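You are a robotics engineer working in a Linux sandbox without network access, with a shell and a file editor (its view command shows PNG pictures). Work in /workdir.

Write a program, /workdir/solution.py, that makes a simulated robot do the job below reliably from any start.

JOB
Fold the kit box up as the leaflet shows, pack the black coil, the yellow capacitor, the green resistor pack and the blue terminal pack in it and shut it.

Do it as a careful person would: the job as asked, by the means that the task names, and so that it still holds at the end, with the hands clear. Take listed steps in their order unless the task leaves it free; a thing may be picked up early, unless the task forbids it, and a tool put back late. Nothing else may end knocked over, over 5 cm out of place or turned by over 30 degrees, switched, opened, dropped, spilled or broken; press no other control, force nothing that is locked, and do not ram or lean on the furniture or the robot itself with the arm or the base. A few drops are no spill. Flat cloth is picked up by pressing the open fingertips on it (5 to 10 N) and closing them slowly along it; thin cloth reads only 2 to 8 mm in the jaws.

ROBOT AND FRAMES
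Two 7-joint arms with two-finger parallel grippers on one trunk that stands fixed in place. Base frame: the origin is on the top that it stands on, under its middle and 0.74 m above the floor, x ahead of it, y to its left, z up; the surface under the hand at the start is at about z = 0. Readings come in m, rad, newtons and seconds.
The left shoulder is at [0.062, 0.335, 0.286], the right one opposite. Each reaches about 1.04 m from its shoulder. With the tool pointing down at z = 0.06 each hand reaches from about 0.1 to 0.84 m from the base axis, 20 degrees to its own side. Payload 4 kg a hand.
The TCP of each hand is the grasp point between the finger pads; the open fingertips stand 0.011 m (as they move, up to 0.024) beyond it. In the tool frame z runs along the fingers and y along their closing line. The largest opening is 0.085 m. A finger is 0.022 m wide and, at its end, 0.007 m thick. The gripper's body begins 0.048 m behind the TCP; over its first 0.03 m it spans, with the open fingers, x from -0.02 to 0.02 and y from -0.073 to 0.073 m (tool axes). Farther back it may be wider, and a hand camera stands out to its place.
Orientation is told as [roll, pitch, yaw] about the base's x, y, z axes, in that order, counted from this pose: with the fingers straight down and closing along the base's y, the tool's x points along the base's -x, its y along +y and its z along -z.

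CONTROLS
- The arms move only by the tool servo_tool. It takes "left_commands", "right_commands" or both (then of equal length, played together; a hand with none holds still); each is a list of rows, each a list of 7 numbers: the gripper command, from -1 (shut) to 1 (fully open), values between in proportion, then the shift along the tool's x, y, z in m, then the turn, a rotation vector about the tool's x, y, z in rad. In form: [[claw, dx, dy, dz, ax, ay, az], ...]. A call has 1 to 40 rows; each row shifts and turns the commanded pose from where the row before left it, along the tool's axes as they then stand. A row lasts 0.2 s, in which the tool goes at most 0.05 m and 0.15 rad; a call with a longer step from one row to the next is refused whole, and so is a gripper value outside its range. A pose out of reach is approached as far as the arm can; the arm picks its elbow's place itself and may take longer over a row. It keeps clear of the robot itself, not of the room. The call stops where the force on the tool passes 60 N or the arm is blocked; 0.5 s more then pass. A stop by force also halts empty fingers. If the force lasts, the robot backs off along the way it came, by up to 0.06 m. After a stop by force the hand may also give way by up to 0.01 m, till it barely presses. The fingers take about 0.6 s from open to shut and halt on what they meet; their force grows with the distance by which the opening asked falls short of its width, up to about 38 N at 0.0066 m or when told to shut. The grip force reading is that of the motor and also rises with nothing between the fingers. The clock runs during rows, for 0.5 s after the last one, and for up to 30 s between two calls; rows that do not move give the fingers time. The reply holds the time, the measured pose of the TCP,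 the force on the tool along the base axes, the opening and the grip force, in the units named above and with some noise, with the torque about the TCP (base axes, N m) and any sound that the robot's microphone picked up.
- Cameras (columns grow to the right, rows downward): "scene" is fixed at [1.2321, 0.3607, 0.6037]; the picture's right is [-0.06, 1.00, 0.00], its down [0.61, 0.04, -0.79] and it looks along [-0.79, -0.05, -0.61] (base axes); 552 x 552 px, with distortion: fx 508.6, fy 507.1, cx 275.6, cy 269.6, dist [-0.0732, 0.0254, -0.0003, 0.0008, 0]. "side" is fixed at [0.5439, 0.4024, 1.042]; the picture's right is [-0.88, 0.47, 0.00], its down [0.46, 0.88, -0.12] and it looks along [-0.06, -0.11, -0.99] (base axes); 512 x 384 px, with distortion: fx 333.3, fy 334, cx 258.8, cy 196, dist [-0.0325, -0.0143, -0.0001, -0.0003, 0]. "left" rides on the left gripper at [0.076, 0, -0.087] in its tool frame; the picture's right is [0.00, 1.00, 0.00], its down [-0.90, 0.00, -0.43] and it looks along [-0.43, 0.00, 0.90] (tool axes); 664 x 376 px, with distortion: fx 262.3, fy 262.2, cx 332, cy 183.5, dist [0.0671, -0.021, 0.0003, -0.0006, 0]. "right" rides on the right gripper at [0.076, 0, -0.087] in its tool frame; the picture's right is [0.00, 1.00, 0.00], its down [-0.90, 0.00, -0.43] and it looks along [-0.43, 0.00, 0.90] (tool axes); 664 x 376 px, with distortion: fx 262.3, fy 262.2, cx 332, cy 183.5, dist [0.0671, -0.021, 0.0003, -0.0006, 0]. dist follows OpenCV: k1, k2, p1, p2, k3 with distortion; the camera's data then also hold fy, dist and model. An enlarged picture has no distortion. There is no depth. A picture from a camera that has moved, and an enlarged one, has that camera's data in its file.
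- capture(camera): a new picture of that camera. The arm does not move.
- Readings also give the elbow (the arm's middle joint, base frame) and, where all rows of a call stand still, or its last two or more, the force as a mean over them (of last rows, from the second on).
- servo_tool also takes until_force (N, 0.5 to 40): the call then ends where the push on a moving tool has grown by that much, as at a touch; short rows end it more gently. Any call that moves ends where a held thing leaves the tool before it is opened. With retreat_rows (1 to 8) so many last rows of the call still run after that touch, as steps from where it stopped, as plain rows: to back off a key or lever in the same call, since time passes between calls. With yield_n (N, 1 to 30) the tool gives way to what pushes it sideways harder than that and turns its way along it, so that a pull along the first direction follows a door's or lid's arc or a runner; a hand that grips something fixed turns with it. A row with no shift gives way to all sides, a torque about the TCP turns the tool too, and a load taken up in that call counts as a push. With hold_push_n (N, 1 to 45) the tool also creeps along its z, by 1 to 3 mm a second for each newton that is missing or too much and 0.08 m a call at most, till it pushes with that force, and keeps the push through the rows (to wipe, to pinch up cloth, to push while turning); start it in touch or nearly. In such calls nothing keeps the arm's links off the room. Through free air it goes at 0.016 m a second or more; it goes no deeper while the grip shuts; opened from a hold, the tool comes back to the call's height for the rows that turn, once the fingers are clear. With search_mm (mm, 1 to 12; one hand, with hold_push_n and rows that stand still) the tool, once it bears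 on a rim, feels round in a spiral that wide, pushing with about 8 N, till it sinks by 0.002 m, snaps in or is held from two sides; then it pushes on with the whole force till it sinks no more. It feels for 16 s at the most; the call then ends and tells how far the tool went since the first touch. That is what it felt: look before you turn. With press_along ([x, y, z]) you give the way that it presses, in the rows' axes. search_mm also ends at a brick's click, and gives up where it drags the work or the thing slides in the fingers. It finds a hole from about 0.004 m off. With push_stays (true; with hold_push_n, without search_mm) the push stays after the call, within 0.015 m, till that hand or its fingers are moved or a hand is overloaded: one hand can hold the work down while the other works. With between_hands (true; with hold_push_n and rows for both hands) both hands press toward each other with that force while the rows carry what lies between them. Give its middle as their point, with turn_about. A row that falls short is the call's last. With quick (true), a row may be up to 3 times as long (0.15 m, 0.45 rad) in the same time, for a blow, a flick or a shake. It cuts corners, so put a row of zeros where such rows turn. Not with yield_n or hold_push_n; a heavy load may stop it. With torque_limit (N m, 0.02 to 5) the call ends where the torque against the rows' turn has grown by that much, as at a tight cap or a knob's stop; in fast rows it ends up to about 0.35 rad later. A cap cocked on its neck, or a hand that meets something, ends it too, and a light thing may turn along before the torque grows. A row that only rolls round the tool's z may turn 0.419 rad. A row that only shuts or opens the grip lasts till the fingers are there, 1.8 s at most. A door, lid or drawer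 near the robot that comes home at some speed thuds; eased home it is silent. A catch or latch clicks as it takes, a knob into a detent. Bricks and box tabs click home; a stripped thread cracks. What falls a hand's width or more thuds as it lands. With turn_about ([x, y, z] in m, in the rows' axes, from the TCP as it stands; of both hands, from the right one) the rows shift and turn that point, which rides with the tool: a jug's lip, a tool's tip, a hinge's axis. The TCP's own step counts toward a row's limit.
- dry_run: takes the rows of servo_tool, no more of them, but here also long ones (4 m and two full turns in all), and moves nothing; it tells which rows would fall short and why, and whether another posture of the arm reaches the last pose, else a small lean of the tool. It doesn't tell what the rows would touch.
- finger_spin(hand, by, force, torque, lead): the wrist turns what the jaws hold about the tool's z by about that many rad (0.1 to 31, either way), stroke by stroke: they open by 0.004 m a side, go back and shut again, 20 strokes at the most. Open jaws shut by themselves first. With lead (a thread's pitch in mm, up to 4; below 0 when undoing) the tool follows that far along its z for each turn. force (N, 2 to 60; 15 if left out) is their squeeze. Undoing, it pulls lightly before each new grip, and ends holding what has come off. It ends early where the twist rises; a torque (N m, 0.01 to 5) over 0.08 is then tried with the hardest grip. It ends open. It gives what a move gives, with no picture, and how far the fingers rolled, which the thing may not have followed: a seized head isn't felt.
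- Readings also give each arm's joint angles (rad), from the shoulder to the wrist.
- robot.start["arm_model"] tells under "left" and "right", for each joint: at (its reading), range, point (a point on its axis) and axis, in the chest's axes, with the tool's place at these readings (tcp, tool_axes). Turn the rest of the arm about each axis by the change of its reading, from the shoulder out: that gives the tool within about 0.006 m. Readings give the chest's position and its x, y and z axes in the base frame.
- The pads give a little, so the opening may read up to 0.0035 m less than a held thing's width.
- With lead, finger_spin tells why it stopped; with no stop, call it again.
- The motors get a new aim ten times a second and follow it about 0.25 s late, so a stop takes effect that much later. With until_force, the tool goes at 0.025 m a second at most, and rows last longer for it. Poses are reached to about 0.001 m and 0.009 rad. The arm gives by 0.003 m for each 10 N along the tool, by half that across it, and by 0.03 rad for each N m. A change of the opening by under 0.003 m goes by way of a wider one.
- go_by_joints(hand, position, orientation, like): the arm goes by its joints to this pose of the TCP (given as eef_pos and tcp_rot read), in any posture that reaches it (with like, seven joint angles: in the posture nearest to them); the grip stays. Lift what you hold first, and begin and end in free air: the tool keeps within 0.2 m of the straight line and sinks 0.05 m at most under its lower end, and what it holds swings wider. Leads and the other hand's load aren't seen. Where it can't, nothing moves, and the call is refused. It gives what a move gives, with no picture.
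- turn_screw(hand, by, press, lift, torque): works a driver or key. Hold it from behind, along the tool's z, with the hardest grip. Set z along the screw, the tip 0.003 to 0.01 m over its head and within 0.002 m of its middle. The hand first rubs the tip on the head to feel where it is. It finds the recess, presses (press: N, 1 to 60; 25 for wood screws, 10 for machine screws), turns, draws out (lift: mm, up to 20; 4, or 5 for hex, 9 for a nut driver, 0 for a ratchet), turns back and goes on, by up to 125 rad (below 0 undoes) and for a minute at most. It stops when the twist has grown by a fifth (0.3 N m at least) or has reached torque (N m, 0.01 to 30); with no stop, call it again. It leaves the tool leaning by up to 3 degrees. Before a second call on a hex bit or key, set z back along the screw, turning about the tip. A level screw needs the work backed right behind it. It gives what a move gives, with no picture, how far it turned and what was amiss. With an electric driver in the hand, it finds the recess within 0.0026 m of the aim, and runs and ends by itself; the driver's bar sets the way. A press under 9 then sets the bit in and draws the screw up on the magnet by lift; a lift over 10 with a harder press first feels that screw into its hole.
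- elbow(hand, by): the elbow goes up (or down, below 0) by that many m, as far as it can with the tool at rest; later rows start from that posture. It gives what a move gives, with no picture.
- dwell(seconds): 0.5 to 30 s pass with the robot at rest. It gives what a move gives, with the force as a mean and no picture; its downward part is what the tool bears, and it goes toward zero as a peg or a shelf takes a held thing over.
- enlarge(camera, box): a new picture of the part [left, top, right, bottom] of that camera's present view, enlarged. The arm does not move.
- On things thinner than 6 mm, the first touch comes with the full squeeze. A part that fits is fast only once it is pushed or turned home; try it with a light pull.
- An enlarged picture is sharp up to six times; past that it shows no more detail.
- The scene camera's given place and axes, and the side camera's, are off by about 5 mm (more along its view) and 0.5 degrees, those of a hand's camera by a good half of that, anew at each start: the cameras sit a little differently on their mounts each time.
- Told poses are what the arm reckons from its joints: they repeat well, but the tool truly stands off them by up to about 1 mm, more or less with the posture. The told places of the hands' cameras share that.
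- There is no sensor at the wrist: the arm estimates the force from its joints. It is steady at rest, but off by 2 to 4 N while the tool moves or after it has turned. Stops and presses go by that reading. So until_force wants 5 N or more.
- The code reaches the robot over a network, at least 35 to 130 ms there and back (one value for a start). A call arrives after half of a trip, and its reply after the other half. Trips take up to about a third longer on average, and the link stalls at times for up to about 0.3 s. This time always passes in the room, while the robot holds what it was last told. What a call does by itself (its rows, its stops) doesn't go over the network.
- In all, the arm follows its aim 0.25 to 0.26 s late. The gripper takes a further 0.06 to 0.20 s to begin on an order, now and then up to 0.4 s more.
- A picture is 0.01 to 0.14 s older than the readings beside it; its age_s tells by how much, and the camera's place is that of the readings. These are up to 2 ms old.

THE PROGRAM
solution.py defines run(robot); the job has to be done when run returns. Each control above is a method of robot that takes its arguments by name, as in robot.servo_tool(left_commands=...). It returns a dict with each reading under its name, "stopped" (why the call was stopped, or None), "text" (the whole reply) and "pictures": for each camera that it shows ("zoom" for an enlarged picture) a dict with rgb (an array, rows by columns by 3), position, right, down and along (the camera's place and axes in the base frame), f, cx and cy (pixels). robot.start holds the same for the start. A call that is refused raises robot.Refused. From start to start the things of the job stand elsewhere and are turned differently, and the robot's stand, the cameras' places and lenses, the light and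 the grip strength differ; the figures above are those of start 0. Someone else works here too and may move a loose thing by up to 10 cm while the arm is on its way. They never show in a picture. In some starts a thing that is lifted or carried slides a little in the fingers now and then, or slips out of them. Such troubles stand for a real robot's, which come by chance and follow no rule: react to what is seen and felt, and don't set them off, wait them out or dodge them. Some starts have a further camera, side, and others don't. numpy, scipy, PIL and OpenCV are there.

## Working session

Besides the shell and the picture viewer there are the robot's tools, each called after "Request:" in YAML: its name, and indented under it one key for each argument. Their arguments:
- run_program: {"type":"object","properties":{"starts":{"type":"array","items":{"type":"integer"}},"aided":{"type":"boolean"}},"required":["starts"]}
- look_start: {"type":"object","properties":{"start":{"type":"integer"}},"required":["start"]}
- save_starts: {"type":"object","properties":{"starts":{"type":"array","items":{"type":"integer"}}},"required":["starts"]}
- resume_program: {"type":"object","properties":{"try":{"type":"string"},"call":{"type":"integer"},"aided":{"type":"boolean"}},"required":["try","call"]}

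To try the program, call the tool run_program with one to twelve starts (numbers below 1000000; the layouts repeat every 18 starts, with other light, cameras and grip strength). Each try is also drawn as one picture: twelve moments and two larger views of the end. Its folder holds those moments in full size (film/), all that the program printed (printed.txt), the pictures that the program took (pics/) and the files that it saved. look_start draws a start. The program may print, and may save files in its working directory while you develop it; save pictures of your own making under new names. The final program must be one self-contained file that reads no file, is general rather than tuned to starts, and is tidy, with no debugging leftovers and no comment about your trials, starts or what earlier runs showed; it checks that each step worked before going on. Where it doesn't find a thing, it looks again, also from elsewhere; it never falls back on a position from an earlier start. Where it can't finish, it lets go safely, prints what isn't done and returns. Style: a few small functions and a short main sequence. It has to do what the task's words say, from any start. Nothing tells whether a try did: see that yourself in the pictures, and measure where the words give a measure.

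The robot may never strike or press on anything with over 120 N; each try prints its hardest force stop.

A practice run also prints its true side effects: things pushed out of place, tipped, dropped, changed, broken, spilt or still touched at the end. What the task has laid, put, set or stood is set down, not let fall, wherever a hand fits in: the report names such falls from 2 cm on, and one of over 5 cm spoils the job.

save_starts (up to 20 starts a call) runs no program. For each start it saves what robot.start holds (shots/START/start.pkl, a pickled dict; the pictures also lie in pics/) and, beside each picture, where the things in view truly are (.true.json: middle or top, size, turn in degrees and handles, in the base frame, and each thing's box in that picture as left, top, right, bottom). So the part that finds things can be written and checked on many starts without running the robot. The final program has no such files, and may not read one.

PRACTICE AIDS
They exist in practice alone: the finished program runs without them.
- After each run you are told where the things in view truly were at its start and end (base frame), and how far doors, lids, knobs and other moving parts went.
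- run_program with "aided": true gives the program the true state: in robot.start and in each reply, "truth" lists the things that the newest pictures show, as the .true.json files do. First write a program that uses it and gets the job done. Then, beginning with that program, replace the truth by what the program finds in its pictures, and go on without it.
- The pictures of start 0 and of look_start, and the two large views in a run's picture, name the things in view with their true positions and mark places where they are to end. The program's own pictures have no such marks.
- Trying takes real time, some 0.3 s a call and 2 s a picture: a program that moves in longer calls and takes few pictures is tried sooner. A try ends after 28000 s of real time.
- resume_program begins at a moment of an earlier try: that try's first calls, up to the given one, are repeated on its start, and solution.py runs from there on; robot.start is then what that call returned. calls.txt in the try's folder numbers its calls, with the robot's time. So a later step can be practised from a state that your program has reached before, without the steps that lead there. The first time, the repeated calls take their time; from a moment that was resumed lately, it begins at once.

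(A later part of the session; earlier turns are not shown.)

```bash
cd /workdir; ls runs | tail -2; cut -c1-200 runs/021*/log.txt; cut -d' ' -f1-3 runs/022*/log.txt | paste - <(sed 's/.*|//' runs/022*/log.txt); ls -l --time-style=full-iso runs/02[12]*/{solution.py,film.png}; python3 dev/vis.py 4 400 $(ls runs/021*/pics/*zoom.png | tail -4) $(ls runs/022*/pics/*zoom.png | tail -4)
```

```text
021_start13
021_start16
[2]   joints left [0.122, 0.271, 0.021, 1.864, -0.276, 1.018, -1.45]
[5] edge 0.2 l z 24.4 err [0.4 5.9 0.5] F [ 1.6  9.5 -1. ] Fo [ 0. -6. 27.] op 0.0 | 428,177,2 y86 t0 
[6] lift l z 66.6 err [1.  7.4 5.1] F [ 1.6 10.9 11. ] Fo [ 0. -7. 27.] op 0.0 | 428,177,1 y85 t0 RS=56
[7] rest l z 28.1 err [-0.4 -0.3  0.7] F [ 3.2 -3.6 -3.8] Fo [-1. -6. 28.] op 0.0 | 428,177,2 y85 t0 RS=24
[8] over l z 47.5 err [0.  7.3 8.4] F [-2.1  9.8 16.7] Fo [-0. -6. 28.] op 0.0 | 428,177,1 y85 t0 RFE=-26 RS=147
[9] rel l z 104.9 err [-0.1 -0.3  0.5] F [ 2.5 -4.4 -1.8] Fo [-0. -6. 28.] op 0.0 | 428,177,2 y85 t0 RFE=-12 RS=74
[10]  l z 24.3 err [ 1.  -0.7 13.8] F [-1.  -4.5 30.6] Fo [ 5. -0.  4.] op 53.6 | 428,177,2 y85 t0 RFE=-12 RS=74
[11] edge 0.3 r z 24.1 err [ 0.2 -6.   0.2] F [  3.  -11.6   5.9] Fo [-2. -4. 32.] op 0.0 | 428,177,2 y85 t0 RFE=-12 RS=74
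[12] lift r z 66.5 err [ 1.  -7.2  5. ] F [  0.6 -14.6  15.7] Fo [-2. -1. 29.] op 0.0 | 429,178,1 y86 t0 LS=56 RFE=-12 RS=74
[13] rest r z 27.4 err [ 0.1 -0.1 -0. ] F [ 4.7 -0.3  3.9] Fo [-3. -0. 28.] op 0.0 | 429,178,1 y86 t0 LS=24 RFE=-12 RS=74
[14] over r z 47.6 err [ 0.4 -6.1  8.5] F [ -4.2 -15.4  20.4] Fo [-3.  0. 29.] op 0.0 | 429,178,1 y86 t0 LFE=-25 LS=147 RFE=-12 RS=74
[15] rel r z 105.3 err [ 0.2 -0.3  0.9] F [ 3.8 -0.5  4.8] Fo [-1. -0. 30.] op 0.0 | 429,178,1 y86 t0 LFE=-12 LS=74 RFE=-12 RS=74
[16] ear r z 43.8 err [ 0.5 -0.3  0.4] F [4.4 1.1 3.6] Fo [-2.  0. 30.] op 0.0 | 429,178,1 y86 t0 LFE=-12 LS=69 RFE=-12 RS=74
[17] rel r z 110.2 err [ 0.  -0.5  0.8] F [4.2 0.2 4. ] Fo [-1. -1. 31.] op 0.0 | 429,178,1 y86 t0 LS=69 RFE=-12 RS=74
[18] ear r z 43.9 err [0.1 0.8 0.5] F [4.5 1.5 3.1] Fo [-1. -2. 31.] op 0.0 | 429,178,1 y86 t0 LFE=164 LS=68 RFE=-12 RS=74
[19] rel r z 110.2 err [ 0.9 -0.2  0.8] F [4.4 0.8 1.6] Fo [-1. -1. 31.] op 0.0 | 430,178,1 y86 t0 LFE=84 LS=68 RFE=-12 RS=74
[20] grip r z 50.2 err [0.5 0.3 0.8] F [6.4 0.9 6.8] Fo [-3. -3. 32.] op 2.9 | 430,178,1 y86 t0 LFE=84 LS=90 RFE=-12 RS=74
[21]  r z 50.2 err [ 1.   1.  11.8] F [ 2.2 -3.  24.9] Fo [ 4. -2. -3.] op 2.9 | 430,178,2 y86 t0 LFE=84 LS=90 RS=74
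[22] ear l z 43.7 err [-0.2 -0.8  0.3] F [ 2.8 -4.1 -0.7] Fo [ 3. -3. 25.] op 0.0 | 430,178,2 y85 t0 LFE=84 LS=90 RFE=-12 RS=69
[23] rel l z 109.5 err [-0.6 -0.1  0.1] F [ 1.8 -3.8 -2.8] Fo [ 3. -2. 25.] op 0.0 | 430,178,2 y85 t0 LFE=84 LS=90 RS=69
[24] ear l z 43.8 err [-0.1 -0.6  0.4] F [ 1.2 -4.  -0.7] Fo [ 4. -2. 24.] op 0.0 | 431,179,2 y85 t0 LFE=84 LS=90 RFE=162 RS=68
[25] rel l z 109.8 err [-0.  -0.4  0.4] F [ 1.7 -4.9 -1.3] Fo [ 3. -3. 25.] op 0.0 | 431,179,2 y85 t0 LFE=84 LS=90 RFE=82 RS=68
[26] tap l z 109.4 err [ 0.4 -0.1 -0. ] F [ 3.1 -2.2 -2.5] Fo [ 3. -3. 24.] op 0.0 | 431,179,2 y85 t0 LFE=84 LS=90 RFE=82 RS=75
[29] edge 1.7 l z 26.8 err [7.4 1.5 2.9] F [13.  -4.3 -3.9] Fo [ 2. -3. 23.] op 0.0 | 429,180,2 y86 t0 FW=1 LFE=84 LS=90 RFE=82 RS=75
[30] lift l z 68.9 err [6.9 2.  6.9] F [11.7 -3.2  4.5] Fo [ 1. -2. 22.] op 0.0 | 428,180,2 y86 t0 IW=31 LFE=84 LS=90 RFE=82 RS=75 WT=26
[31] rest l z 27.8 err [ 0.4 -0.2  0.4] F [ 3.9 -4.3 -1.6] Fo [ 1. -3. 24.] op 0.0 | 429,180,2 y86 t0 IW=9 LFE=84 LS=90 RFE=82 RS=75 WT=7
[32] up l z 114.3 err [-0.4 -0.1  0.4] F [ 3.8 -5.4 -1.4] Fo [ 2. -2. 22.] op 0.0 | 429,180,2 y86 t0 FW=85 IW=21 LFE=89 LS=90 RFE=88 RS=74 WT=19
[33] roll l z 85.1 err [ 4.2 -0.2  4.9] F [ 9.1 -6.7  4.1] Fo [ 2. -3. 24.] op 0.0 | 428,181,2 y86 t0 FW=91 IW=26 LFE=111 LS=90 RFE=106 RS=78 WT=46
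[34] (0.062, 0.052) l z 82.4 err [ 3.8 -0.4  8.2] F [ 9.3 -4.7 11.4] Fo [ 2. -2. 23.] op 0.0 | 428,181,1 y86 t0 FW=91 IW=26 LFE=111 LS=90 RFE=109 RS=80 WT=53
[35] (0.061, 0.047) l z 81.6 err [ 4.6 -0.1 12.4] F [ 6.7 -4.1 21.5] Fo [ 2. -2. 23.] op 0.0 | 428,181,1 y86 t0 FW=91 IW=20 LFE=110 LS=90 RFE=111 RS=81 WT=59
[36] (0.06, 0.043) l z 80.5 err [ 5.1 -0.  15.3] F [ 2.7 -2.4 28.6] Fo [ 3. -2. 22.] op 0.0 | 428,181,1 y86 t0 FW=91 IW=13 LFE=106 LS=90 RFE=112 RS=83 WT=68
[38] straddle r z 86.0 err [0.3 0.1 1.5] F [3.4 0.7 3. ] Fo [ 4. -4. 26.] op 42.1 | 428,181,2 y86 t0 FW=91 IW=8 LFE=104 LS=89 RFE=113 RS=84 WT=74
[39] (0.096, 0.046, 0.042, 10) r z 73.5 err [0.8 0.1 3. ] F [4.7 1.2 4.5] Fo [ 5. -4. 25.] op 42.1 | 428,181,2 y86 t0 FW=91 IW=12 LFE=102 LS=89 RFE=114 RS=89 WT=80
[40] (0.095, 0.037, 0.04, 6) r z 69.6 err [0.9 0.  9.2] F [ 2.4 -1.5 15.6] Fo [ 4. -4. 25.] op 40.7 | 428,181,2 y86 t0 FW=91 IW=23 LFE=100 LS=89 RFE=112 RS=92 WT=79
[41] (0.094, 0.031, 0.034, 2) r z 70.5 err [-2.3  0.7 16.8] F [-4.9 -6.7 29. ] Fo [ 4. -3. 25.] op 36.4 | 428,181,2 y86 t0 FW=91 IW=26 LFE=98 LS=89 RFE=111 RS=92 WT=78
[42] (0.0935, 0.024, 0.026) r z 66.6 err [-3.3  1.2 19.9] F [-8.6 -8.  35.8] Fo [ 3. -3. 28.] op 31.7 | 428,181,2 y86 t0 FW=91 IW=62 LFE=96 LS=87 RFE=105 RS=92 WT=59
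[43] (0.093, 0.02, 0.018) r z 45.6 err [-2.1 -0.3  2.5] F [-0.1 -2.1  8.1] Fo [ 5. -3. 23.] op 22.3 | 428,181,2 y87 t0 FW=90 IW=61 LFE=90 LS=90 RFE=90 RS=90 WT=96
[44] (0.093, 0.016, 0.013) r z 45.7 err [-3.  -0.2  6.5] F [-4.7 -4.5 16.2] Fo [ 6. -4. 20.] op 20.9 | 428,181,2 y87 t0 FW=89 IW=65 LFE=90 LS=90 RFE=90 RS=90 WT=95
[45] (0.093, 0.016, 0.009) r z 45.7 err [-4.7 -0.1  6.5] F [-6.8 -5.2 17.8] Fo [ 6. -4. 20.] op 20.9 | 429,181,2 y87 t0 FW=89 IW=66 LFE=90 LS=90 RFE=90 RS=90 WT=95
[46] (0.091, 0.016, 0.005) r z 45.7 err [-4.5 -0.1  6.6] F [-6.5 -5.1 17.3] Fo [ 6. -4. 20.] op 20.9 | 429,180,2 y87 t0 FW=89 IW=66 LFE=90 LS=90 RFE=90 RS=90 WT=94
[48] left off r z 45.8 err [-0.6  1.   6.7] F [ 0.  -0.9 14.5] Fo [ 2. -5. -2.] op 20.9 | 432,182,2 y87 t0 FW=89 IW=67 LFE=90 LS=90 RFE=90 RS=90 WT=94
[49] open r z 40.1 err [0.7 0.1 1.6] F [2.3 0.9 6.4] Fo [ 4. -5. -2.] op 30.2 | 437,181,2 y87 t0 FW=88 IW=66 LFE=90 LS=89 RFE=90 RS=89 WT=87
[2]   joints left [0.091, 0.346, 0.031, 1.749, -0.26, 1.103, -1.264]
[5] edge -0.2 l z 24.1 err [1.1 5.4 0.2] F [-1.7 11.4 -1.8] Fo [-10.  -8.  23.] op 0.0 | 447,195,2 y76 t0 
[6] lift l z 67.0 err [2.3 7.6 5.5] F [-1.3 17.7  8.9] Fo [-10.  -8.  23.] op 0.0 | 447,194,2 y76 t0 RS=56
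[7] rest l z 27.0 err [-0.5 -0.4 -0.4] F [-3.5  1.5 -1.2] Fo [-9. -8. 24.] op 0.0 | 448,194,2 y76 t0 RS=24
[8] over l z 48.1 err [1.6 7.4 9. ] F [-5.8 16.9 18.5] Fo [-9. -8. 24.] op 0.0 | 448,194,1 y76 t0 RFE=-24 RS=146
[9] rel l z 104.8 err [-0.1 -0.2  0.4] F [-1.8  3.2 -2.5] Fo [-8. -8. 26.] op 0.0 | 448,195,2 y76 t0 RFE=-10 RS=74
[10]  l z 24.8 err [ 1.1 -0.3 14.3] F [-8.1  2.3 29.2] Fo [-2. -2. -1.] op 52.0 | 447,195,2 y76 t0 RFE=-10 RS=74
[11] edge -0.8 r z 24.0 err [-0.8 -4.9  0.1] F [-5.5 -9.4  2.1] Fo [-9.  2. 30.] op 0.0 | 447,195,2 y76 t0 RFE=-10 RS=74
[12] lift r z 64.6 err [ 0.2 -8.6  3.1] F [ -8.  -15.8   9.1] Fo [-7.  7. 28.] op 0.0 | 449,196,1 y76 t0 LS=52 RFE=-10 RS=74
[13] rest r z 27.4 err [ 1.1 -0.7 -0. ] F [-2.9 -1.4 -0.3] Fo [-7.  6. 28.] op 0.0 | 449,196,1 y76 t0 LS=22 RFE=-10 RS=74
[14] over r z 47.9 err [-0.7 -5.2  8.8] F [-11.  -16.3  17.3] Fo [-7.  6. 28.] op 0.0 | 449,196,1 y76 t0 LFE=-24 LS=147 RFE=-10 RS=74
[15] rel r z 104.6 err [-0.  -0.3  0.2] F [-1.7 -1.7 -2.1] Fo [-7.  5. 29.] op 0.0 | 449,196,1 y76 t0 LFE=-10 LS=74 RFE=-10 RS=74
[16] ear r z 43.5 err [ 0.6 -0.1  0.1] F [-4.2  1.2 -1.7] Fo [-7.  6. 28.] op 0.0 | 449,196,1 y76 t0 LFE=-10 LS=67 RFE=-10 RS=74
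[17] rel r z 109.4 err [-0.6 -0.3 -0. ] F [-2.8 -1.7 -0.5] Fo [-7.  6. 28.] op 0.0 | 449,196,1 y76 t0 LS=67 RFE=-10 RS=74
[18] ear r z 44.1 err [-0.   0.3  0.7] F [-3.4 -1.2  0. ] Fo [-8.  5. 29.] op 0.0 | 449,196,1 y76 t0 LFE=165 LS=67 RFE=-10 RS=74
[19] rel r z 109.4 err [ 0.8 -0.3 -0. ] F [-2.   0.4 -2. ] Fo [-7.  5. 29.] op 0.0 | 449,196,1 y76 t0 LFE=85 LS=67 RFE=-10 RS=74
[20] grip r z 49.8 err [0.8 0.7 0.4] F [-3.5 -0.5  0.2] Fo [-7.  5. 30.] op 3.2 | 449,196,2 y76 t0 LFE=85 LS=89 RFE=-10 RS=74
[21]  r z 49.7 err [ 0.9  1.  11.3] F [-6.8 -4.9 18.6] Fo [-2.  3. -2.] op 3.2 | 449,196,2 y76 t0 LFE=85 LS=90 RS=74
[22] ear l z 43.3 err [-0.7 -0.1 -0.1] F [-3.3  2.4 -2.1] Fo [-7. -6. 18.] op 0.0 | 449,196,2 y76 t0 LFE=85 LS=90 RFE=-10 RS=67
[23] rel l z 109.7 err [ 0.2 -0.9  0.3] F [-3.5  2.9 -0.8] Fo [-6. -4. 18.] op 0.0 | 450,196,2 y76 t0 LFE=85 LS=90 RS=67
[24] ear l z 43.3 err [ 0.8 -0.8 -0.1] F [-3.8  2.  -1.3] Fo [-6. -4. 17.] op 0.0 | 450,196,2 y76 t0 LFE=85 LS=90 RFE=161 RS=68
[25] rel l z 109.2 err [ 0.7 -0.7 -0.2] F [-2.8  2.9 -1.8] Fo [-7. -4. 17.] op 0.0 | 450,196,2 y76 t0 LFE=85 LS=90 RFE=82 RS=68
[26] tap l z 109.2 err [ 0.1 -0.4 -0.2] F [-2.   3.4 -2. ] Fo [-6. -4. 18.] op 0.0 | 450,196,2 y76 t0 LFE=85 LS=90 RFE=82 RS=74
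[29] edge 1.0 l z 26.6 err [6.9 0.3 2.7] F [ 7.7  2.4 -0.4] Fo [-7. -5. 15.] op 0.0 | 449,197,2 y77 t0 FW=1 LFE=85 LS=90 RFE=82 RS=74
[30] lift l z 68.6 err [6.9 0.8 6.6] F [4.9 1.7 5.1] Fo [-8. -4. 17.] op 0.0 | 447,198,2 y77 t0 IW=28 LFE=85 LS=90 RFE=82 RS=74 WT=28
[31] rest l z 27.9 err [ 0.3 -0.1  0.5] F [-4.5  2.5  0.5] Fo [-8. -3. 17.] op 0.0 | 447,198,2 y77 t0 IW=8 LFE=85 LS=90 RFE=82 RS=74 WT=8
[32] up l z 114.5 err [ 0.1 -0.2  0.6] F [-1.5  0.7 -0.1] Fo [-7. -3. 16.] op 0.0 | 447,198,2 y77 t0 FW=83 IW=20 LFE=89 LS=90 RFE=87 RS=73 WT=22
[33] roll l z 85.3 err [ 4.  -1.   5.1] F [ 1.5 -1.1  7.3] Fo [-6. -4. 16.] op 0.0 | 447,199,2 y77 t0 FW=91 IW=23 LFE=109 LS=90 RFE=107 RS=76 WT=47
[34] (0.062, 0.052) l z 82.1 err [ 3.5 -0.9  7.9] F [-0.7  2.9 11.8] Fo [-8. -4. 16.] op 0.0 | 447,199,2 y77 t0 FW=91 IW=23 LFE=110 LS=90 RFE=111 RS=80 WT=55
[35] (0.061, 0.047) l z 81.3 err [ 4.1 -1.2 12.1] F [-1.6  1.9 19.5] Fo [-8. -4. 17.] op 0.0 | 447,199,1 y77 t0 FW=91 IW=18 LFE=110 LS=90 RFE=112 RS=81 WT=61
[36] (0.06, 0.043) l z 80.5 err [ 4.7 -1.3 15.3] F [-3.1  1.5 24.6] Fo [-9. -5. 17.] op 0.0 | 447,199,1 y77 t0 FW=91 IW=12 LFE=108 LS=90 RFE=114 RS=82 WT=68
[38] straddle r z 85.7 err [ 0.5 -0.2  1.2] F [-1.6 -1.6  0.1] Fo [-4.  2. 24.] op 42.0 | 447,199,2 y77 t0 FW=91 IW=8 LFE=101 LS=89 RFE=115 RS=83 WT=74
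[39] (0.096, 0.046, 0.042, 10) r z 72.8 err [0.8 0.3 2.3] F [-2.9 -0.4  3.2] Fo [-4.  4. 24.] op 42.0 | 447,199,2 y77 t0 FW=91 IW=12 LFE=97 LS=89 RFE=115 RS=89 WT=81
[40] (0.095, 0.037, 0.04, 6) r z 70.5 err [ 1.   0.2 10.1] F [-5.  -2.5 11.7] Fo [-3.  2. 22.] op 41.6 | 447,199,2 y77 t0 FW=91 IW=17 LFE=96 LS=89 RFE=113 RS=92 WT=82
[41] (0.094, 0.031, 0.034, 2) r z 71.3 err [-2.1  1.2 17.6] F [-12.4  -7.1  28. ] Fo [-3.  2. 22.] op 37.2 | 447,199,2 y77 t0 FW=91 IW=23 LFE=95 LS=88 RFE=112 RS=92 WT=79
[42] (0.0935, 0.024, 0.026) r z 70.6 err [-4.5  2.5 23.9] F [-18.9  -8.3  35.7] Fo [-2.  2. 23.] op 34.1 | 447,199,2 y77 t0 FW=90 IW=40 LFE=94 LS=87 RFE=110 RS=92 WT=69
[43] (0.093, 0.02, 0.018) r z 42.9 err [-1.2 -2.3 -0.2] F [-6.2 -5.7  3. ] Fo [-3.  2. 22.] op 22.4 | 447,197,2 y78 t0 FW=89 IW=65 LFE=90 LS=90 RFE=90 RS=90 WT=94
[44] (0.093, 0.016, 0.013) r z 42.9 err [-2.2 -1.7  3.7] F [-9.3 -6.4  9.2] Fo [-2.  2. 22.] op 20.4 | 447,197,2 y78 t0 FW=89 IW=74 LFE=90 LS=89 RFE=90 RS=89 WT=89
[45] (0.093, 0.016, 0.009) r z 43.3 err [-3.6 -1.1  4.1] F [-10.7  -5.4  10.4] Fo [-2.  3. 22.] op 19.2 | 447,197,2 y78 t0 FW=89 IW=79 LFE=90 LS=89 RFE=90 RS=89 WT=86
[46] (0.091, 0.016, 0.005) r z 43.3 err [-3.4 -1.1  4.2] F [-11.7  -6.8  11.7] Fo [-2.  3. 22.] op 19.2 | 447,197,2 y78 t0 FW=89 IW=80 LFE=90 LS=89 RFE=90 RS=89 WT=85
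[48] left off r z 43.6 err [ 0.9 -0.2  4.5] F [-4.2 -2.7  8.5] Fo [-4.  2. -1.] op 14.4 | 450,199,2 y78 t0 FW=90 IW=100 LFE=90 LS=88 RFE=90 RS=88 WT=72
[49] open r z 39.1 err [0.6 0.1 0.6] F [-2.5 -1.4  1. ] Fo [-5.  2. -2.] op 30.4 | 449,200,2 y77 t0 FW=90 IW=106 LFE=90 LS=88 RFE=90 RS=88 WT=72
-rw-r--r-- 1 agent agent 1167084 1970-01-01 00:00:00.000000000 +0000 runs/021_start13/film.png
-rw-r--r-- 1 agent agent   12997 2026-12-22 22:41:23.311254169 +0000 runs/021_start13/solution.py
-rw-r--r-- 1 agent agent 1137979 1970-01-01 00:00:00.000000000 +0000 runs/021_start16/film.png
-rw-r--r-- 1 agent agent   12997 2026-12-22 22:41:23.420980483 +0000 runs/021_start16/solution.pycut: 'runs/022*/log.txt': No such file or directory
sed: can't read runs/022*/log.txt: No such file or directory
ls: cannot access 'runs/022*/pics/*zoom.png': No such file or directory
```

View /workdir/tmp/a.png

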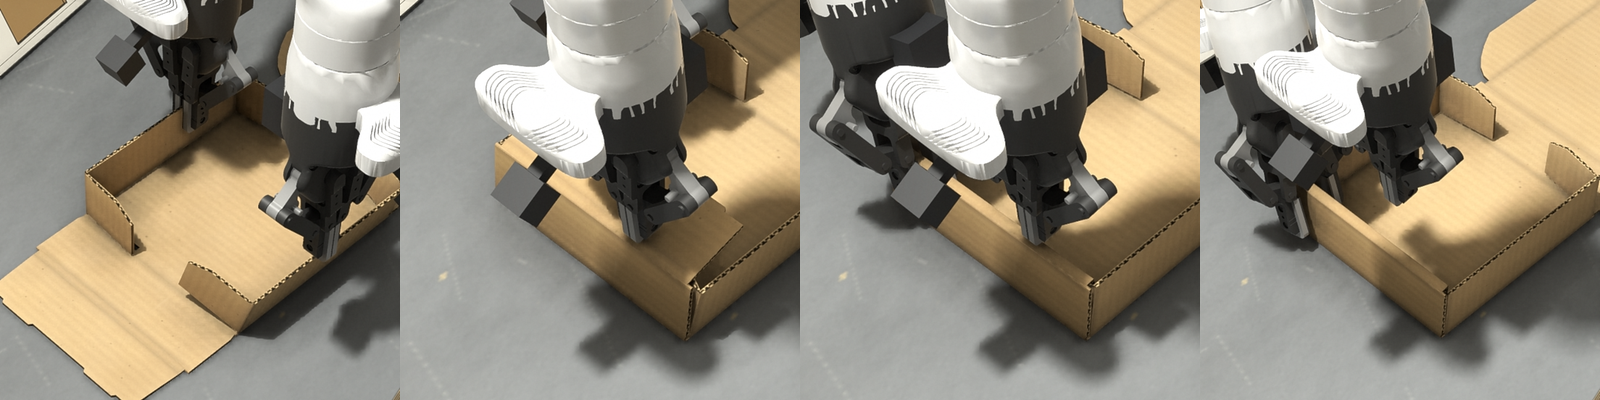

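```bash
cd /workdir; ls; ls dev; cat dev/base.py; cat dev/s25.py; cat dev/e4.py
```

```text
__pycache__
dev
pics
runs
shots
solution.py
start0
tmp
base.py
e1.py
e2.py
e3.py
e4.py
e5.py
last.sh
mk.sh
rec.py
s25.py
vis.py
wrap.py
import numpy as np, json, pickle, re
from scipy.spatial.transform import Rotation as Rot
np.set_printoptions(precision=4, suppress=True, linewidth=200)
R0 = np.diag([-1.0, 1, -1])
def A(*a): return np.array(a, float)
def unit(v): return np.asarray(v, float) / np.linalg.norm(v)
def rot(axis, deg): return Rot.from_rotvec(unit(axis) * np.radians(deg)).as_matrix()
X, Y, Z = np.eye(3)
class Rig:
    def __init__(s, robot):
        s.robot = robot; s.r = robot.start; s.cmd = {}; s.op = {}; s.T = {}
        for h in ('left', 'right'):
            s.cmd[h] = s.pose(h); s.op[h] = min(0.085, s.r[h + '_opening'])
        s.note(s.r)
    def note(s, r):
        if 'left_eef_pos' in r: s.r = r
        s.now = {t['name'].replace('kit box ', ''): t for t in r.get('truth', [])}
        s.T.update(s.now)
        return r
    def pose(s, h):
        return np.array(s.r[h + '_eef_pos']), Rot.from_euler('xyz', s.r[h + '_tcp_rot']).as_matrix() @ R0
    def dense(s, h, way, step, turn):
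        p, R = s.cmd[h]; op = s.op[h]; out = []
        for w in way:
            q, Q = w[0], w[1]; o = w[2] if len(w) > 2 else op
            rv = Rot.from_matrix(R.T @ Q).as_rotvec()
            n = int(max(1, np.ceil(np.linalg.norm(q - p) / step), np.ceil(np.linalg.norm(rv) / turn)))
            out += [(p + (q - p) * i / n, R @ Rot.from_rotvec(rv * i / n).as_matrix(), o) for i in range(1, n + 1)]
            p, R, op = q, Q, o
        return out
    def row(s, h, q, Q, op):
        p, R = s.cmd[h]; s.cmd[h] = (q, Q); s.op[h] = op
        return [float(np.clip(op / 0.0425 - 1, -1, 1)), *map(float, R.T @ (q - p)), *map(float, Rot.from_matrix(R.T @ Q).as_rotvec())]
    def go(s, step=0.04, turn=0.14, left=None, right=None, **kw):
        ways = {h: s.dense(h, w or [s.cmd[h]], step, turn) for h, w in (('left', left), ('right', right)) if w or not kw}
        n = max(map(len, ways.values()))
        for w in ways.values(): w += w[-1:] * (n - len(w))
        for i in range(0, n, 40):
            r = s.note(s.robot.servo_tool(**{h + '_commands': [s.row(h, *x) for x in w[i:i + 40]] for h, w in ways.items()}, **kw))
            for k in r:
                if k not in s.robot.start and 'mean' not in k and 'allow' not in k and 'stopped' not in k and 'still pressing' not in k: print('   NOTE', k, r[k])
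            if r['stopped'] or 'out of reach' in r['text']:
                print('   stopped:', str(r['stopped'])[:150])
                for h in ways: s.cmd[h] = s.pose(h)
                if 'held thing' in str(r['stopped']):
                    k = min(n - 1, i + int(re.search(r'row (\d+)', r['stopped']).group(1)) - 1)
                    return s.go(step, turn, **{h: w[k:] for h, w in ways.items()}, **kw)
                break
        return r
    def mv(s, h, way, **kw): return s.go(**{h: way}, **kw)
    def show(s, h, tag=''):
        p, R = s.pose(h); q, Q = s.cmd[h]
        o = 'left' if h == 'right' else 'right'
        print(tag, h[0], 'z %.1f' % (p[2] * 1000), 'err', np.round((p - q) * 1000, 1), 'F', np.round(s.r.get(h + '_mean force', s.r[h + '_contact_force']), 1), 'Fo', np.round(s.r.get(o + '_mean force', s.r[o + '_contact_force'])), 'op %.1f' % (s.r[h + '_opening'] * 1000), s.ang())
    def box(s):
        b = s.T['kit box']; c = A(*b['centre'][:2], 0)
        k = [t for n, t in s.now.items() if n in ('left side', 'right side', 'front wall', 'back wall')]
        ref = {'left side': -90, 'right side': 90, 'front wall': 0, 'back wall': 180}
        zs = sum(complex(*(np.array(t['pivot'][:2]) - c[:2])) * np.exp(-1j * np.radians(ref[t['name'][8:]])) for t in k) + 0.1 * np.exp(1j * np.radians(b['yaw'] - 90))
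        return c, rot(Z, np.degrees(np.angle(zs)))
    def ang(s):
        b = s.now.get('kit box')
        return '' if not b else '| %d,%d,%d y%d t%d ' % (*np.round(np.array(b['centre']) * 1000), b['yaw'], b['tilt']) + ' '.join(''.join(w[0] for w in n.split()).upper() + '=%d' % round(t['now']) for n, t in sorted(s.now.items()) if abs(t.get('now', 0)) > 0.6 and 'back ear' not in n)
    def fk(s, h, q):
        m = s.robot.start['arm_model'][h]; R = np.eye(3); t = A(*s.robot.start['chest position']); pts = []; axs = []
        for a, p, d in zip(np.array(m['axis']), np.array(m['point']), q - np.array(m['at'])):
            pts.append(R @ p + t); axs.append(R @ a); J = Rot.from_rotvec(unit(a) * d).as_matrix()
            t = t + R @ (p - J @ p); R = R @ J
        return R @ m['tcp'] + t, R @ np.array(m['tool_axes']).T, np.array(pts), np.array(axs)
    def ik(s, h, p, R):
        sg = -1 if h == 'left' else 1; w = p - R[:, 2] * 0.31
        az = np.arctan2(w[1] + sg * 0.33, w[0] - 0.06)
        q = A(sg * az, 0.5, 0, 1.5, 0, 1.14, 0)
        P, Q, pts, axs = s.fk(h, q); x = Q.T @ R[:, 0]; q[6] = np.arctan2(x[1], x[0]) * np.sign(axs[6] @ Q[:, 2])
        for i in range(60):
            P, Q, pts, axs = s.fk(h, q); e = np.r_[p - P, Rot.from_matrix(R @ Q.T).as_rotvec()]
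            J = np.r_[np.cross(axs, P - pts).T, axs.T]; J[:, 2] = 0
            d = J.T @ np.linalg.solve(J @ J.T + 1e-4 * np.eye(6), e); q += d * min(1, 0.3 / max(abs(d).max(), 1e-9))
            if abs(e).max() < 1e-4: break
        return (q + np.pi) % (2 * np.pi) - np.pi
    def joints(s, h, p, R):
        q = s.ik(h, p, R)
        r = s.note(s.robot.go_by_joints(hand=h, position=list(map(float, p)), orientation=list(map(float, Rot.from_matrix(R @ R0).as_euler('xyz'))), like=list(map(float, q))))
        s.cmd[h] = (p, R)
        if r['stopped']: print('   stopped', r['stopped']); s.cmd[h] = s.pose(h)
        print('  joints', h, r[h + '_joint angles'])
    def zoom(s, P, w, cam='scene'):
        sc = s.robot.start['pictures'][cam]
        d = P - sc['position']; z = d @ sc['along']; x = sc['cx'] + sc['f'] * (d @ sc['right']) / z; y = sc['cy'] + sc['f'] * (d @ sc['down']) / z; w = w * sc['f'] / z
        return s.note(s.robot.enlarge(camera=cam, box=[float(max(0, x - w)), float(max(0, y - w)), float(min(sc['rgb'].shape[1], x + w)), float(min(sc['rgb'].shape[0], y + w))]))
def tip(op): return 0.0112 + np.sqrt(0.0575 ** 2 - (op / 2 - 0.0055) ** 2) - 0.044
def cs(a): return np.cos(np.radians(a)), np.sin(np.radians(a))
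def ori(cam, toward=0, lean=0):
    return rot(np.cross(Z, A(*cs(toward), 0)), lean) @ rot(Z, cam + 180) @ R0
class Frame:
    def __init__(s, c, B): s.c, s.B = c, B
    def W(s, *p): return s.c + s.B @ A(*p)
    def at(s, p, R, op, finger=None, dx=0):
        y = 0 if finger is None else np.sign(R[:, 1] @ finger) * op / 2
        return s.c + s.B @ (np.array(p) - R @ A(dx, y, tip(op))), s.B @ R, op
HAND = {1: 'left', -1: 'right'}
def holdpose(F, sg, z, u=0, v=0.045, op=0.05):
    return F.at((u, sg * v, z), ori(sg * 90, sg * 90, 13), op, dx=0.008)
def down(F, sg, **kw): return [holdpose(F, sg, z, **kw) for z in (0.08, 0.04, 0.012, 0.007, 0.005, 0.002, -0.004, -0.012)]
def up(F, sg, **kw): return [holdpose(F, sg, z, op=0.06, **kw) for z in (0.0, 0.01, 0.08)]
def nail(F, deg, t=0, lean=0):
    """closed fingers, flat side toward the box; returns P(d, z)"""
    n = A(*cs(deg), 0); R = ori(deg, deg, lean)
    return lambda d, z: F.at(n * d + np.cross(Z, n) * t + Z * z, R, 0, dx=-0.011)
def arc(P, hinge, r, angles): return [P(hinge + r * cs(a)[0], 0.0003 + r * cs(a)[1]) for a in angles]
def nailpos(g, F, h):
    p, R = g.pose(h); return F.B.T @ (p + R @ A(-0.011, 0, tip(0)) - F.c)
def hook(g, F, h, deg, t, hinge, edge):
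    P = nail(F, deg, t); n = A(*cs(deg), 0); r = edge - hinge - 0.009
    g.mv(h, [P(edge + 0.008, z) for z in (0.06, 0.012, 0.003, 0.0, -0.0005)] + [P(edge + d, -0.0005) for d in (0.004, -0.001, -0.006, -0.006)])
    off = nailpos(g, F, h) @ n - edge; F.c = F.c + F.B @ n * off; g.show(h, 'edge %.1f' % (off * 1000))
    g.mv(h, arc(P, hinge, r, (-1, -1, 3, 8, 14, 21, 28, 36, 44, 52, 60))); g.show(h, 'lift')
    g.mv(h, arc(P, hinge, r + 0.012, (58,)) + [P(edge + 0.006, 0.055), P(edge + 0.008, 0.02), P(edge + 0.008, 0.003)]); g.show(h, 'rest')
def side(g, F, sg):
    h = HAND[sg]; P = nail(F, sg * 90)
    hook(g, F, h, sg * 90, 0, 0.0864, 0.1378)
    g.mv(h, arc(P, 0.0864, 0.046, (4,)) + arc(P, 0.0864, 0.040, (15, 30, 45, 60, 75, 90, 105, 120, 135)) + arc(P, 0.0864, 0.042, (148, 158, 160))); g.show(h, 'over')
    g.mv(h, arc(P, 0.0864, 0.042, (140, 120, 100, 80)) + [P(0.098, 0.08)]); g.show(h, 'rel')
def ears(g, F, sg):
    h = HAND[sg]; R = ori(sg * 90)
    for end in (-1, 1):
        def E(a, r=0.038, z=0.019):
            c, s = cs(a); d = 0.0015 + 0.008 * abs(s) + 0.011 * abs(c)
            return F.at((end * (0.088 + r * c + d * s), sg * (0.0905 - r * s + d * c), z), R, 0)
        g.mv(h, [E(-45, z=0.085), E(-45, z=0.075), E(-45), E(-30)] + [E(a) for a in (0, 20, 40, 60, 80, 100, 120, 140, 155, 165, 168)]); g.show(h, 'ear')
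        g.mv(h, [E(150), E(120), E(95), E(70), E(65, z=0.085)]); g.show(h, 'rel')
def wallgrip(F, z, op, v=0.0864): return F.at((-0.03, -v, z), ori(0), op)
def steps23(g, F):
    g.joints('left', *holdpose(F, 1, 0.2)[:2])
    over = lambda sg: nail(F, sg * 90)(0.146, 0.08)
    g.go(left=[over(1)], right=[F.at((0, -0.16, 0.3), ori(100), 0.05), F.at((0, -0.1, 0.2), ori(0), 0.05)] + down(F, -1))
    side(g, F, 1)
    g.go(right=up(F, -1) + [over(-1)], left=[holdpose(F, 1, 0.08, v=0.08)] * 3 + down(F, 1)); g.show('left')
    side(g, F, -1); ears(g, F, -1)
    g.mv('right', [wallgrip(F, 0.08, 0.04, 0.11), wallgrip(F, 0.07, 0.04, 0.096), wallgrip(F, 0.025, 0.04, 0.096), wallgrip(F, 0.025, 0.02)] + [wallgrip(F, 0.025, 0)] * 4); g.show('right', 'grip')
    g.go(left=up(F, 1) + [F.at((-0.1, 0.12, 0.085), ori(90), 0)], right=[wallgrip(F, 0.019, 0), wallgrip(F, 0.014, 0)]); g.show('right')
    ears(g, F, 1)
    P = nail(F, 90, -0.04)
    g.mv('left', [P(0.115, 0.08), P(0.115, 0.035), P(0.1, 0.035), P(0.088, 0.035), P(0.088, 0.035), P(0.11, 0.04), P(0.11, 0.085)]); g.show('left', 'tap')
def step4(g, F):
    h = 'left'; P = nail(F, 0, -0.015)
    g.mv(h, [P(0.2055, 0.085)])
    hook(g, F, h, 0, -0.015, 0.146, 0.198)
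    P = nail(F, 0, 0.04, 10); E = lambda u, z: P(u - 0.002, z - 0.011)
    g.mv(h, [P(0.21, 0.008), P(0.203, 0.006), P(0.196, 0.006)] + arc(E, 0.0913, 0.104, (12, 17, 24, 32, 42, 54, 66, 78, 90, 100))); g.show(h, 'up')
def step5(g, F):
    h = 'left'; P = nail(F, 0, 0.04, 10)
    g.mv(h, [P(*w) for w in ((0.08, 0.08), (0.087, 0.072), (0.085, 0.072), (0.079, 0.072), (0.071, 0.069), (0.066, 0.064), (0.063, 0.058))]); g.show(h, 'roll')
    for w in ((0.062, 0.052), (0.061, 0.047), (0.060, 0.043)):
        g.mv(h, [P(*w)] * 2); g.show(h, w)
    g.zoom(F.W(0.06, 0, 0.04), 0.13)
    h = 'right'
    Q = lambda u, z, op, l=0: F.at((u, -0.052, z), rot(Y, l) @ ori(-90, -90, 20), op, X)
    g.mv(h, [wallgrip(F, 0.024, 0)] + [wallgrip(F, 0.025, 0.042)] * 3 + [wallgrip(F, 0.085, 0.042, 0.09), F.at((0, -0.1, 0.09), ori(-90, -90, 20), 0.042), Q(0.098, 0.075, 0.042, 10), Q(0.097, 0.06, 0.042, 10)]); g.show(h, 'straddle')
    for w in ((0.096, 0.046, 0.042, 10), (0.095, 0.037, 0.04, 6), (0.094, 0.031, 0.034, 2), (0.0935, 0.024, 0.026), (0.093, 0.02, 0.018), (0.093, 0.016, 0.013), (0.093, 0.016, 0.009), (0.091, 0.016, 0.005)):
        g.mv(h, [Q(*w)] * 2); g.show(h, w)
    g.zoom(F.W(0.06, 0, 0.04), 0.13)
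    g.mv('left', [P(0.066, 0.06), P(0.075, 0.12)]); g.show(h, 'left off')
    g.mv(h, [Q(0.103, 0.016, 0.03)] * 3); g.show(h, 'open')
def run(robot):
    g = Rig(robot); F = Frame(*g.box())
    g.zoom(F.W(0.03, 0, 0.0), 0.14)
    steps23(g, F)
    g.zoom(F.W(0.03, 0, 0.04), 0.16)
    step4(g, F)
    step5(g, F)
    g.zoom(F.W(0.03, 0, 0.04), 0.16)
```

```bash
cd /workdir/dev; cat wrap.py mk.sh last.sh rec.py vis.py; ls ../runs | tail -5; ls ../runs/021_start13
```

```text
# ---------------- development wrapper ----------------
import pickle as _pk, builtins as _b, traceback as _tb, zlib as _z
_log = open('log.txt', 'w')
class _Dev:
    def __init__(s, robot):
        s._r = robot; s.Refused = robot.Refused; s.rec = []; s.old = []
        if RESUME:
            s.start, old = _pk.loads(_z.decompress(open('/workdir/runs/%s/rec.bin' % RESUME[0], 'rb').read())); s.old = old[:RESUME[1]]
        else:
            s.start = robot.start
    def __getattr__(s, name):
        def call(**kw):
            n = len(s.rec)
            if n < len(s.old):
                nm, k, r = s.old[n]
                if nm != name or repr(k) != repr(kw): _b.print('REPLAY MISMATCH', n + 1, nm, name, file=_log)
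                s.rec.append(s.old[n])
            else:
                try: r = getattr(s._r, name)(**kw)
                except s.Refused as e: r = str(e)
                s.rec.append((name, kw, r))
            if isinstance(r, str): raise s.Refused(r)
            return r
        return call
_dev = None
def print(*a):
    if len(_dev.rec) >= len(_dev.old): _b.print('[%d]' % len(_dev.rec), *a, file=_log); _log.flush()
_run = run
def run(robot):
    global _dev
    _dev = _Dev(robot)
    try: _run(_dev)
    except Exception: _b.print(_tb.format_exc(), file=_log); _b.print('CRASH', _tb.format_exc()[-600:])
    finally:
        _log.flush(); open('rec.bin', 'wb').write(_z.compress(_pk.dumps((_dev.start, _dev.rec)), 1))
#!/bin/bash
# usage: [R="try call"] mk.sh files
cd /workdir/dev
( cat "$@"; if [ -n "$R" ]; then set -- $R; echo "RESUME = ('$1', $2)"; else echo "RESUME = None"; fi; cat wrap.py ) > /workdir/solution.py; python3 -m py_compile /workdir/solution.py; date
#!/bin/bash
cd /workdir; date; d=$(ls -d runs/* | tail -1); echo $d; cut -c1-${W:-230} $d/log.txt; tail -1 $d/calls.txt
fs=$(ls $d/pics/*zoom.png 2>/dev/null | tail -${N:-9}); [ -n "$fs" ] && python3 dev/vis.py ${C:-3} ${S:-450} $fs
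import pickle,zlib,sys,glob
def rec(n): return pickle.loads(zlib.decompress(open(glob.glob('/workdir/runs/%03d_*/rec.bin'%int(n))[0],'rb').read()))
if __name__=='__main__':
    st,R=rec(sys.argv[1]); a,b=map(int,sys.argv[2:4])
    for i,(n,k,r) in enumerate(R,1):
        if not a<=i<=b: continue
        if isinstance(r,str): print(i,n,'REFUSED',r); continue
        ex={x:r[x] for x in r if x not in st and x not in('left_mean force','right_mean force') and 'allow' not in x and 'still pressing' not in x}
        print(i,n,r.get('time'),r['stopped'] or '',ex or '',*([r.get('left_joint angles'),r.get('right_joint angles')] if len(sys.argv)>4 else []))
import numpy as np, json, cv2
from PIL import Image
def load(path):
    d = json.load(open(path + '.json'))
    for k in ('position','right','down','along'): d[k] = np.array(d[k])
    d['rgb'] = np.array(Image.open(path + '.png').convert('RGB')); return d
def project(pic, P):
    d = np.asarray(P) - pic['position']; z = d @ pic['along']; x = d @ pic['right'] / z; y = d @ pic['down'] / z
    k1, k2, p1, p2, k3 = pic.get('dist', [0] * 5); r = x * x + y * y; g = 1 + r * (k1 + r * (k2 + r * k3))
    xd = x * g + 2 * p1 * x * y + p2 * (r + 2 * x * x); yd = y * g + p1 * (r + 2 * y * y) + 2 * p2 * x * y
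    return np.stack([pic['cx'] + pic['f'] * xd, pic['cy'] + pic.get('fy', pic['f']) * yd], -1)
def rect(pic, c, B, ur, vr, res, z=0.003):
    u, v = np.meshgrid(np.arange(*ur, res), np.arange(vr[1], vr[0], -res))
    P = c + np.stack([u, v, 0 * u + z], -1) @ B.T
    m = project(pic, P).astype(np.float32)
    return cv2.remap(pic['rgb'], m[..., 0], m[..., 1], cv2.INTER_CUBIC)
def sheet(files, out, cols=3, w=None):
    ims = [Image.open(f).convert('RGB') for f in files]
    w = w or max(i.width for i in ims); ims = [i.resize((w, i.height * w // i.width), Image.LANCZOS) for i in ims]
    rows = [ims[i:i + cols] for i in range(0, len(ims), cols)]
    im = Image.new('RGB', (w * cols, sum(max(i.height for i in r) for r in rows))); y = 0
    for r in rows:
        for k, i in enumerate(r): im.paste(i, (k * w, y))
        y += max(i.height for i in r)
    im.save(out)
if __name__ == '__main__':
    import sys
    sheet(sys.argv[3:], '/workdir/tmp/a.png', int(sys.argv[1]), int(sys.argv[2]))
018_start13
019_start13
020_start13
021_start13
021_start16
calls.txt
film
film.png
log.txt
pics
printed.txt
rec.bin
solution.py
```

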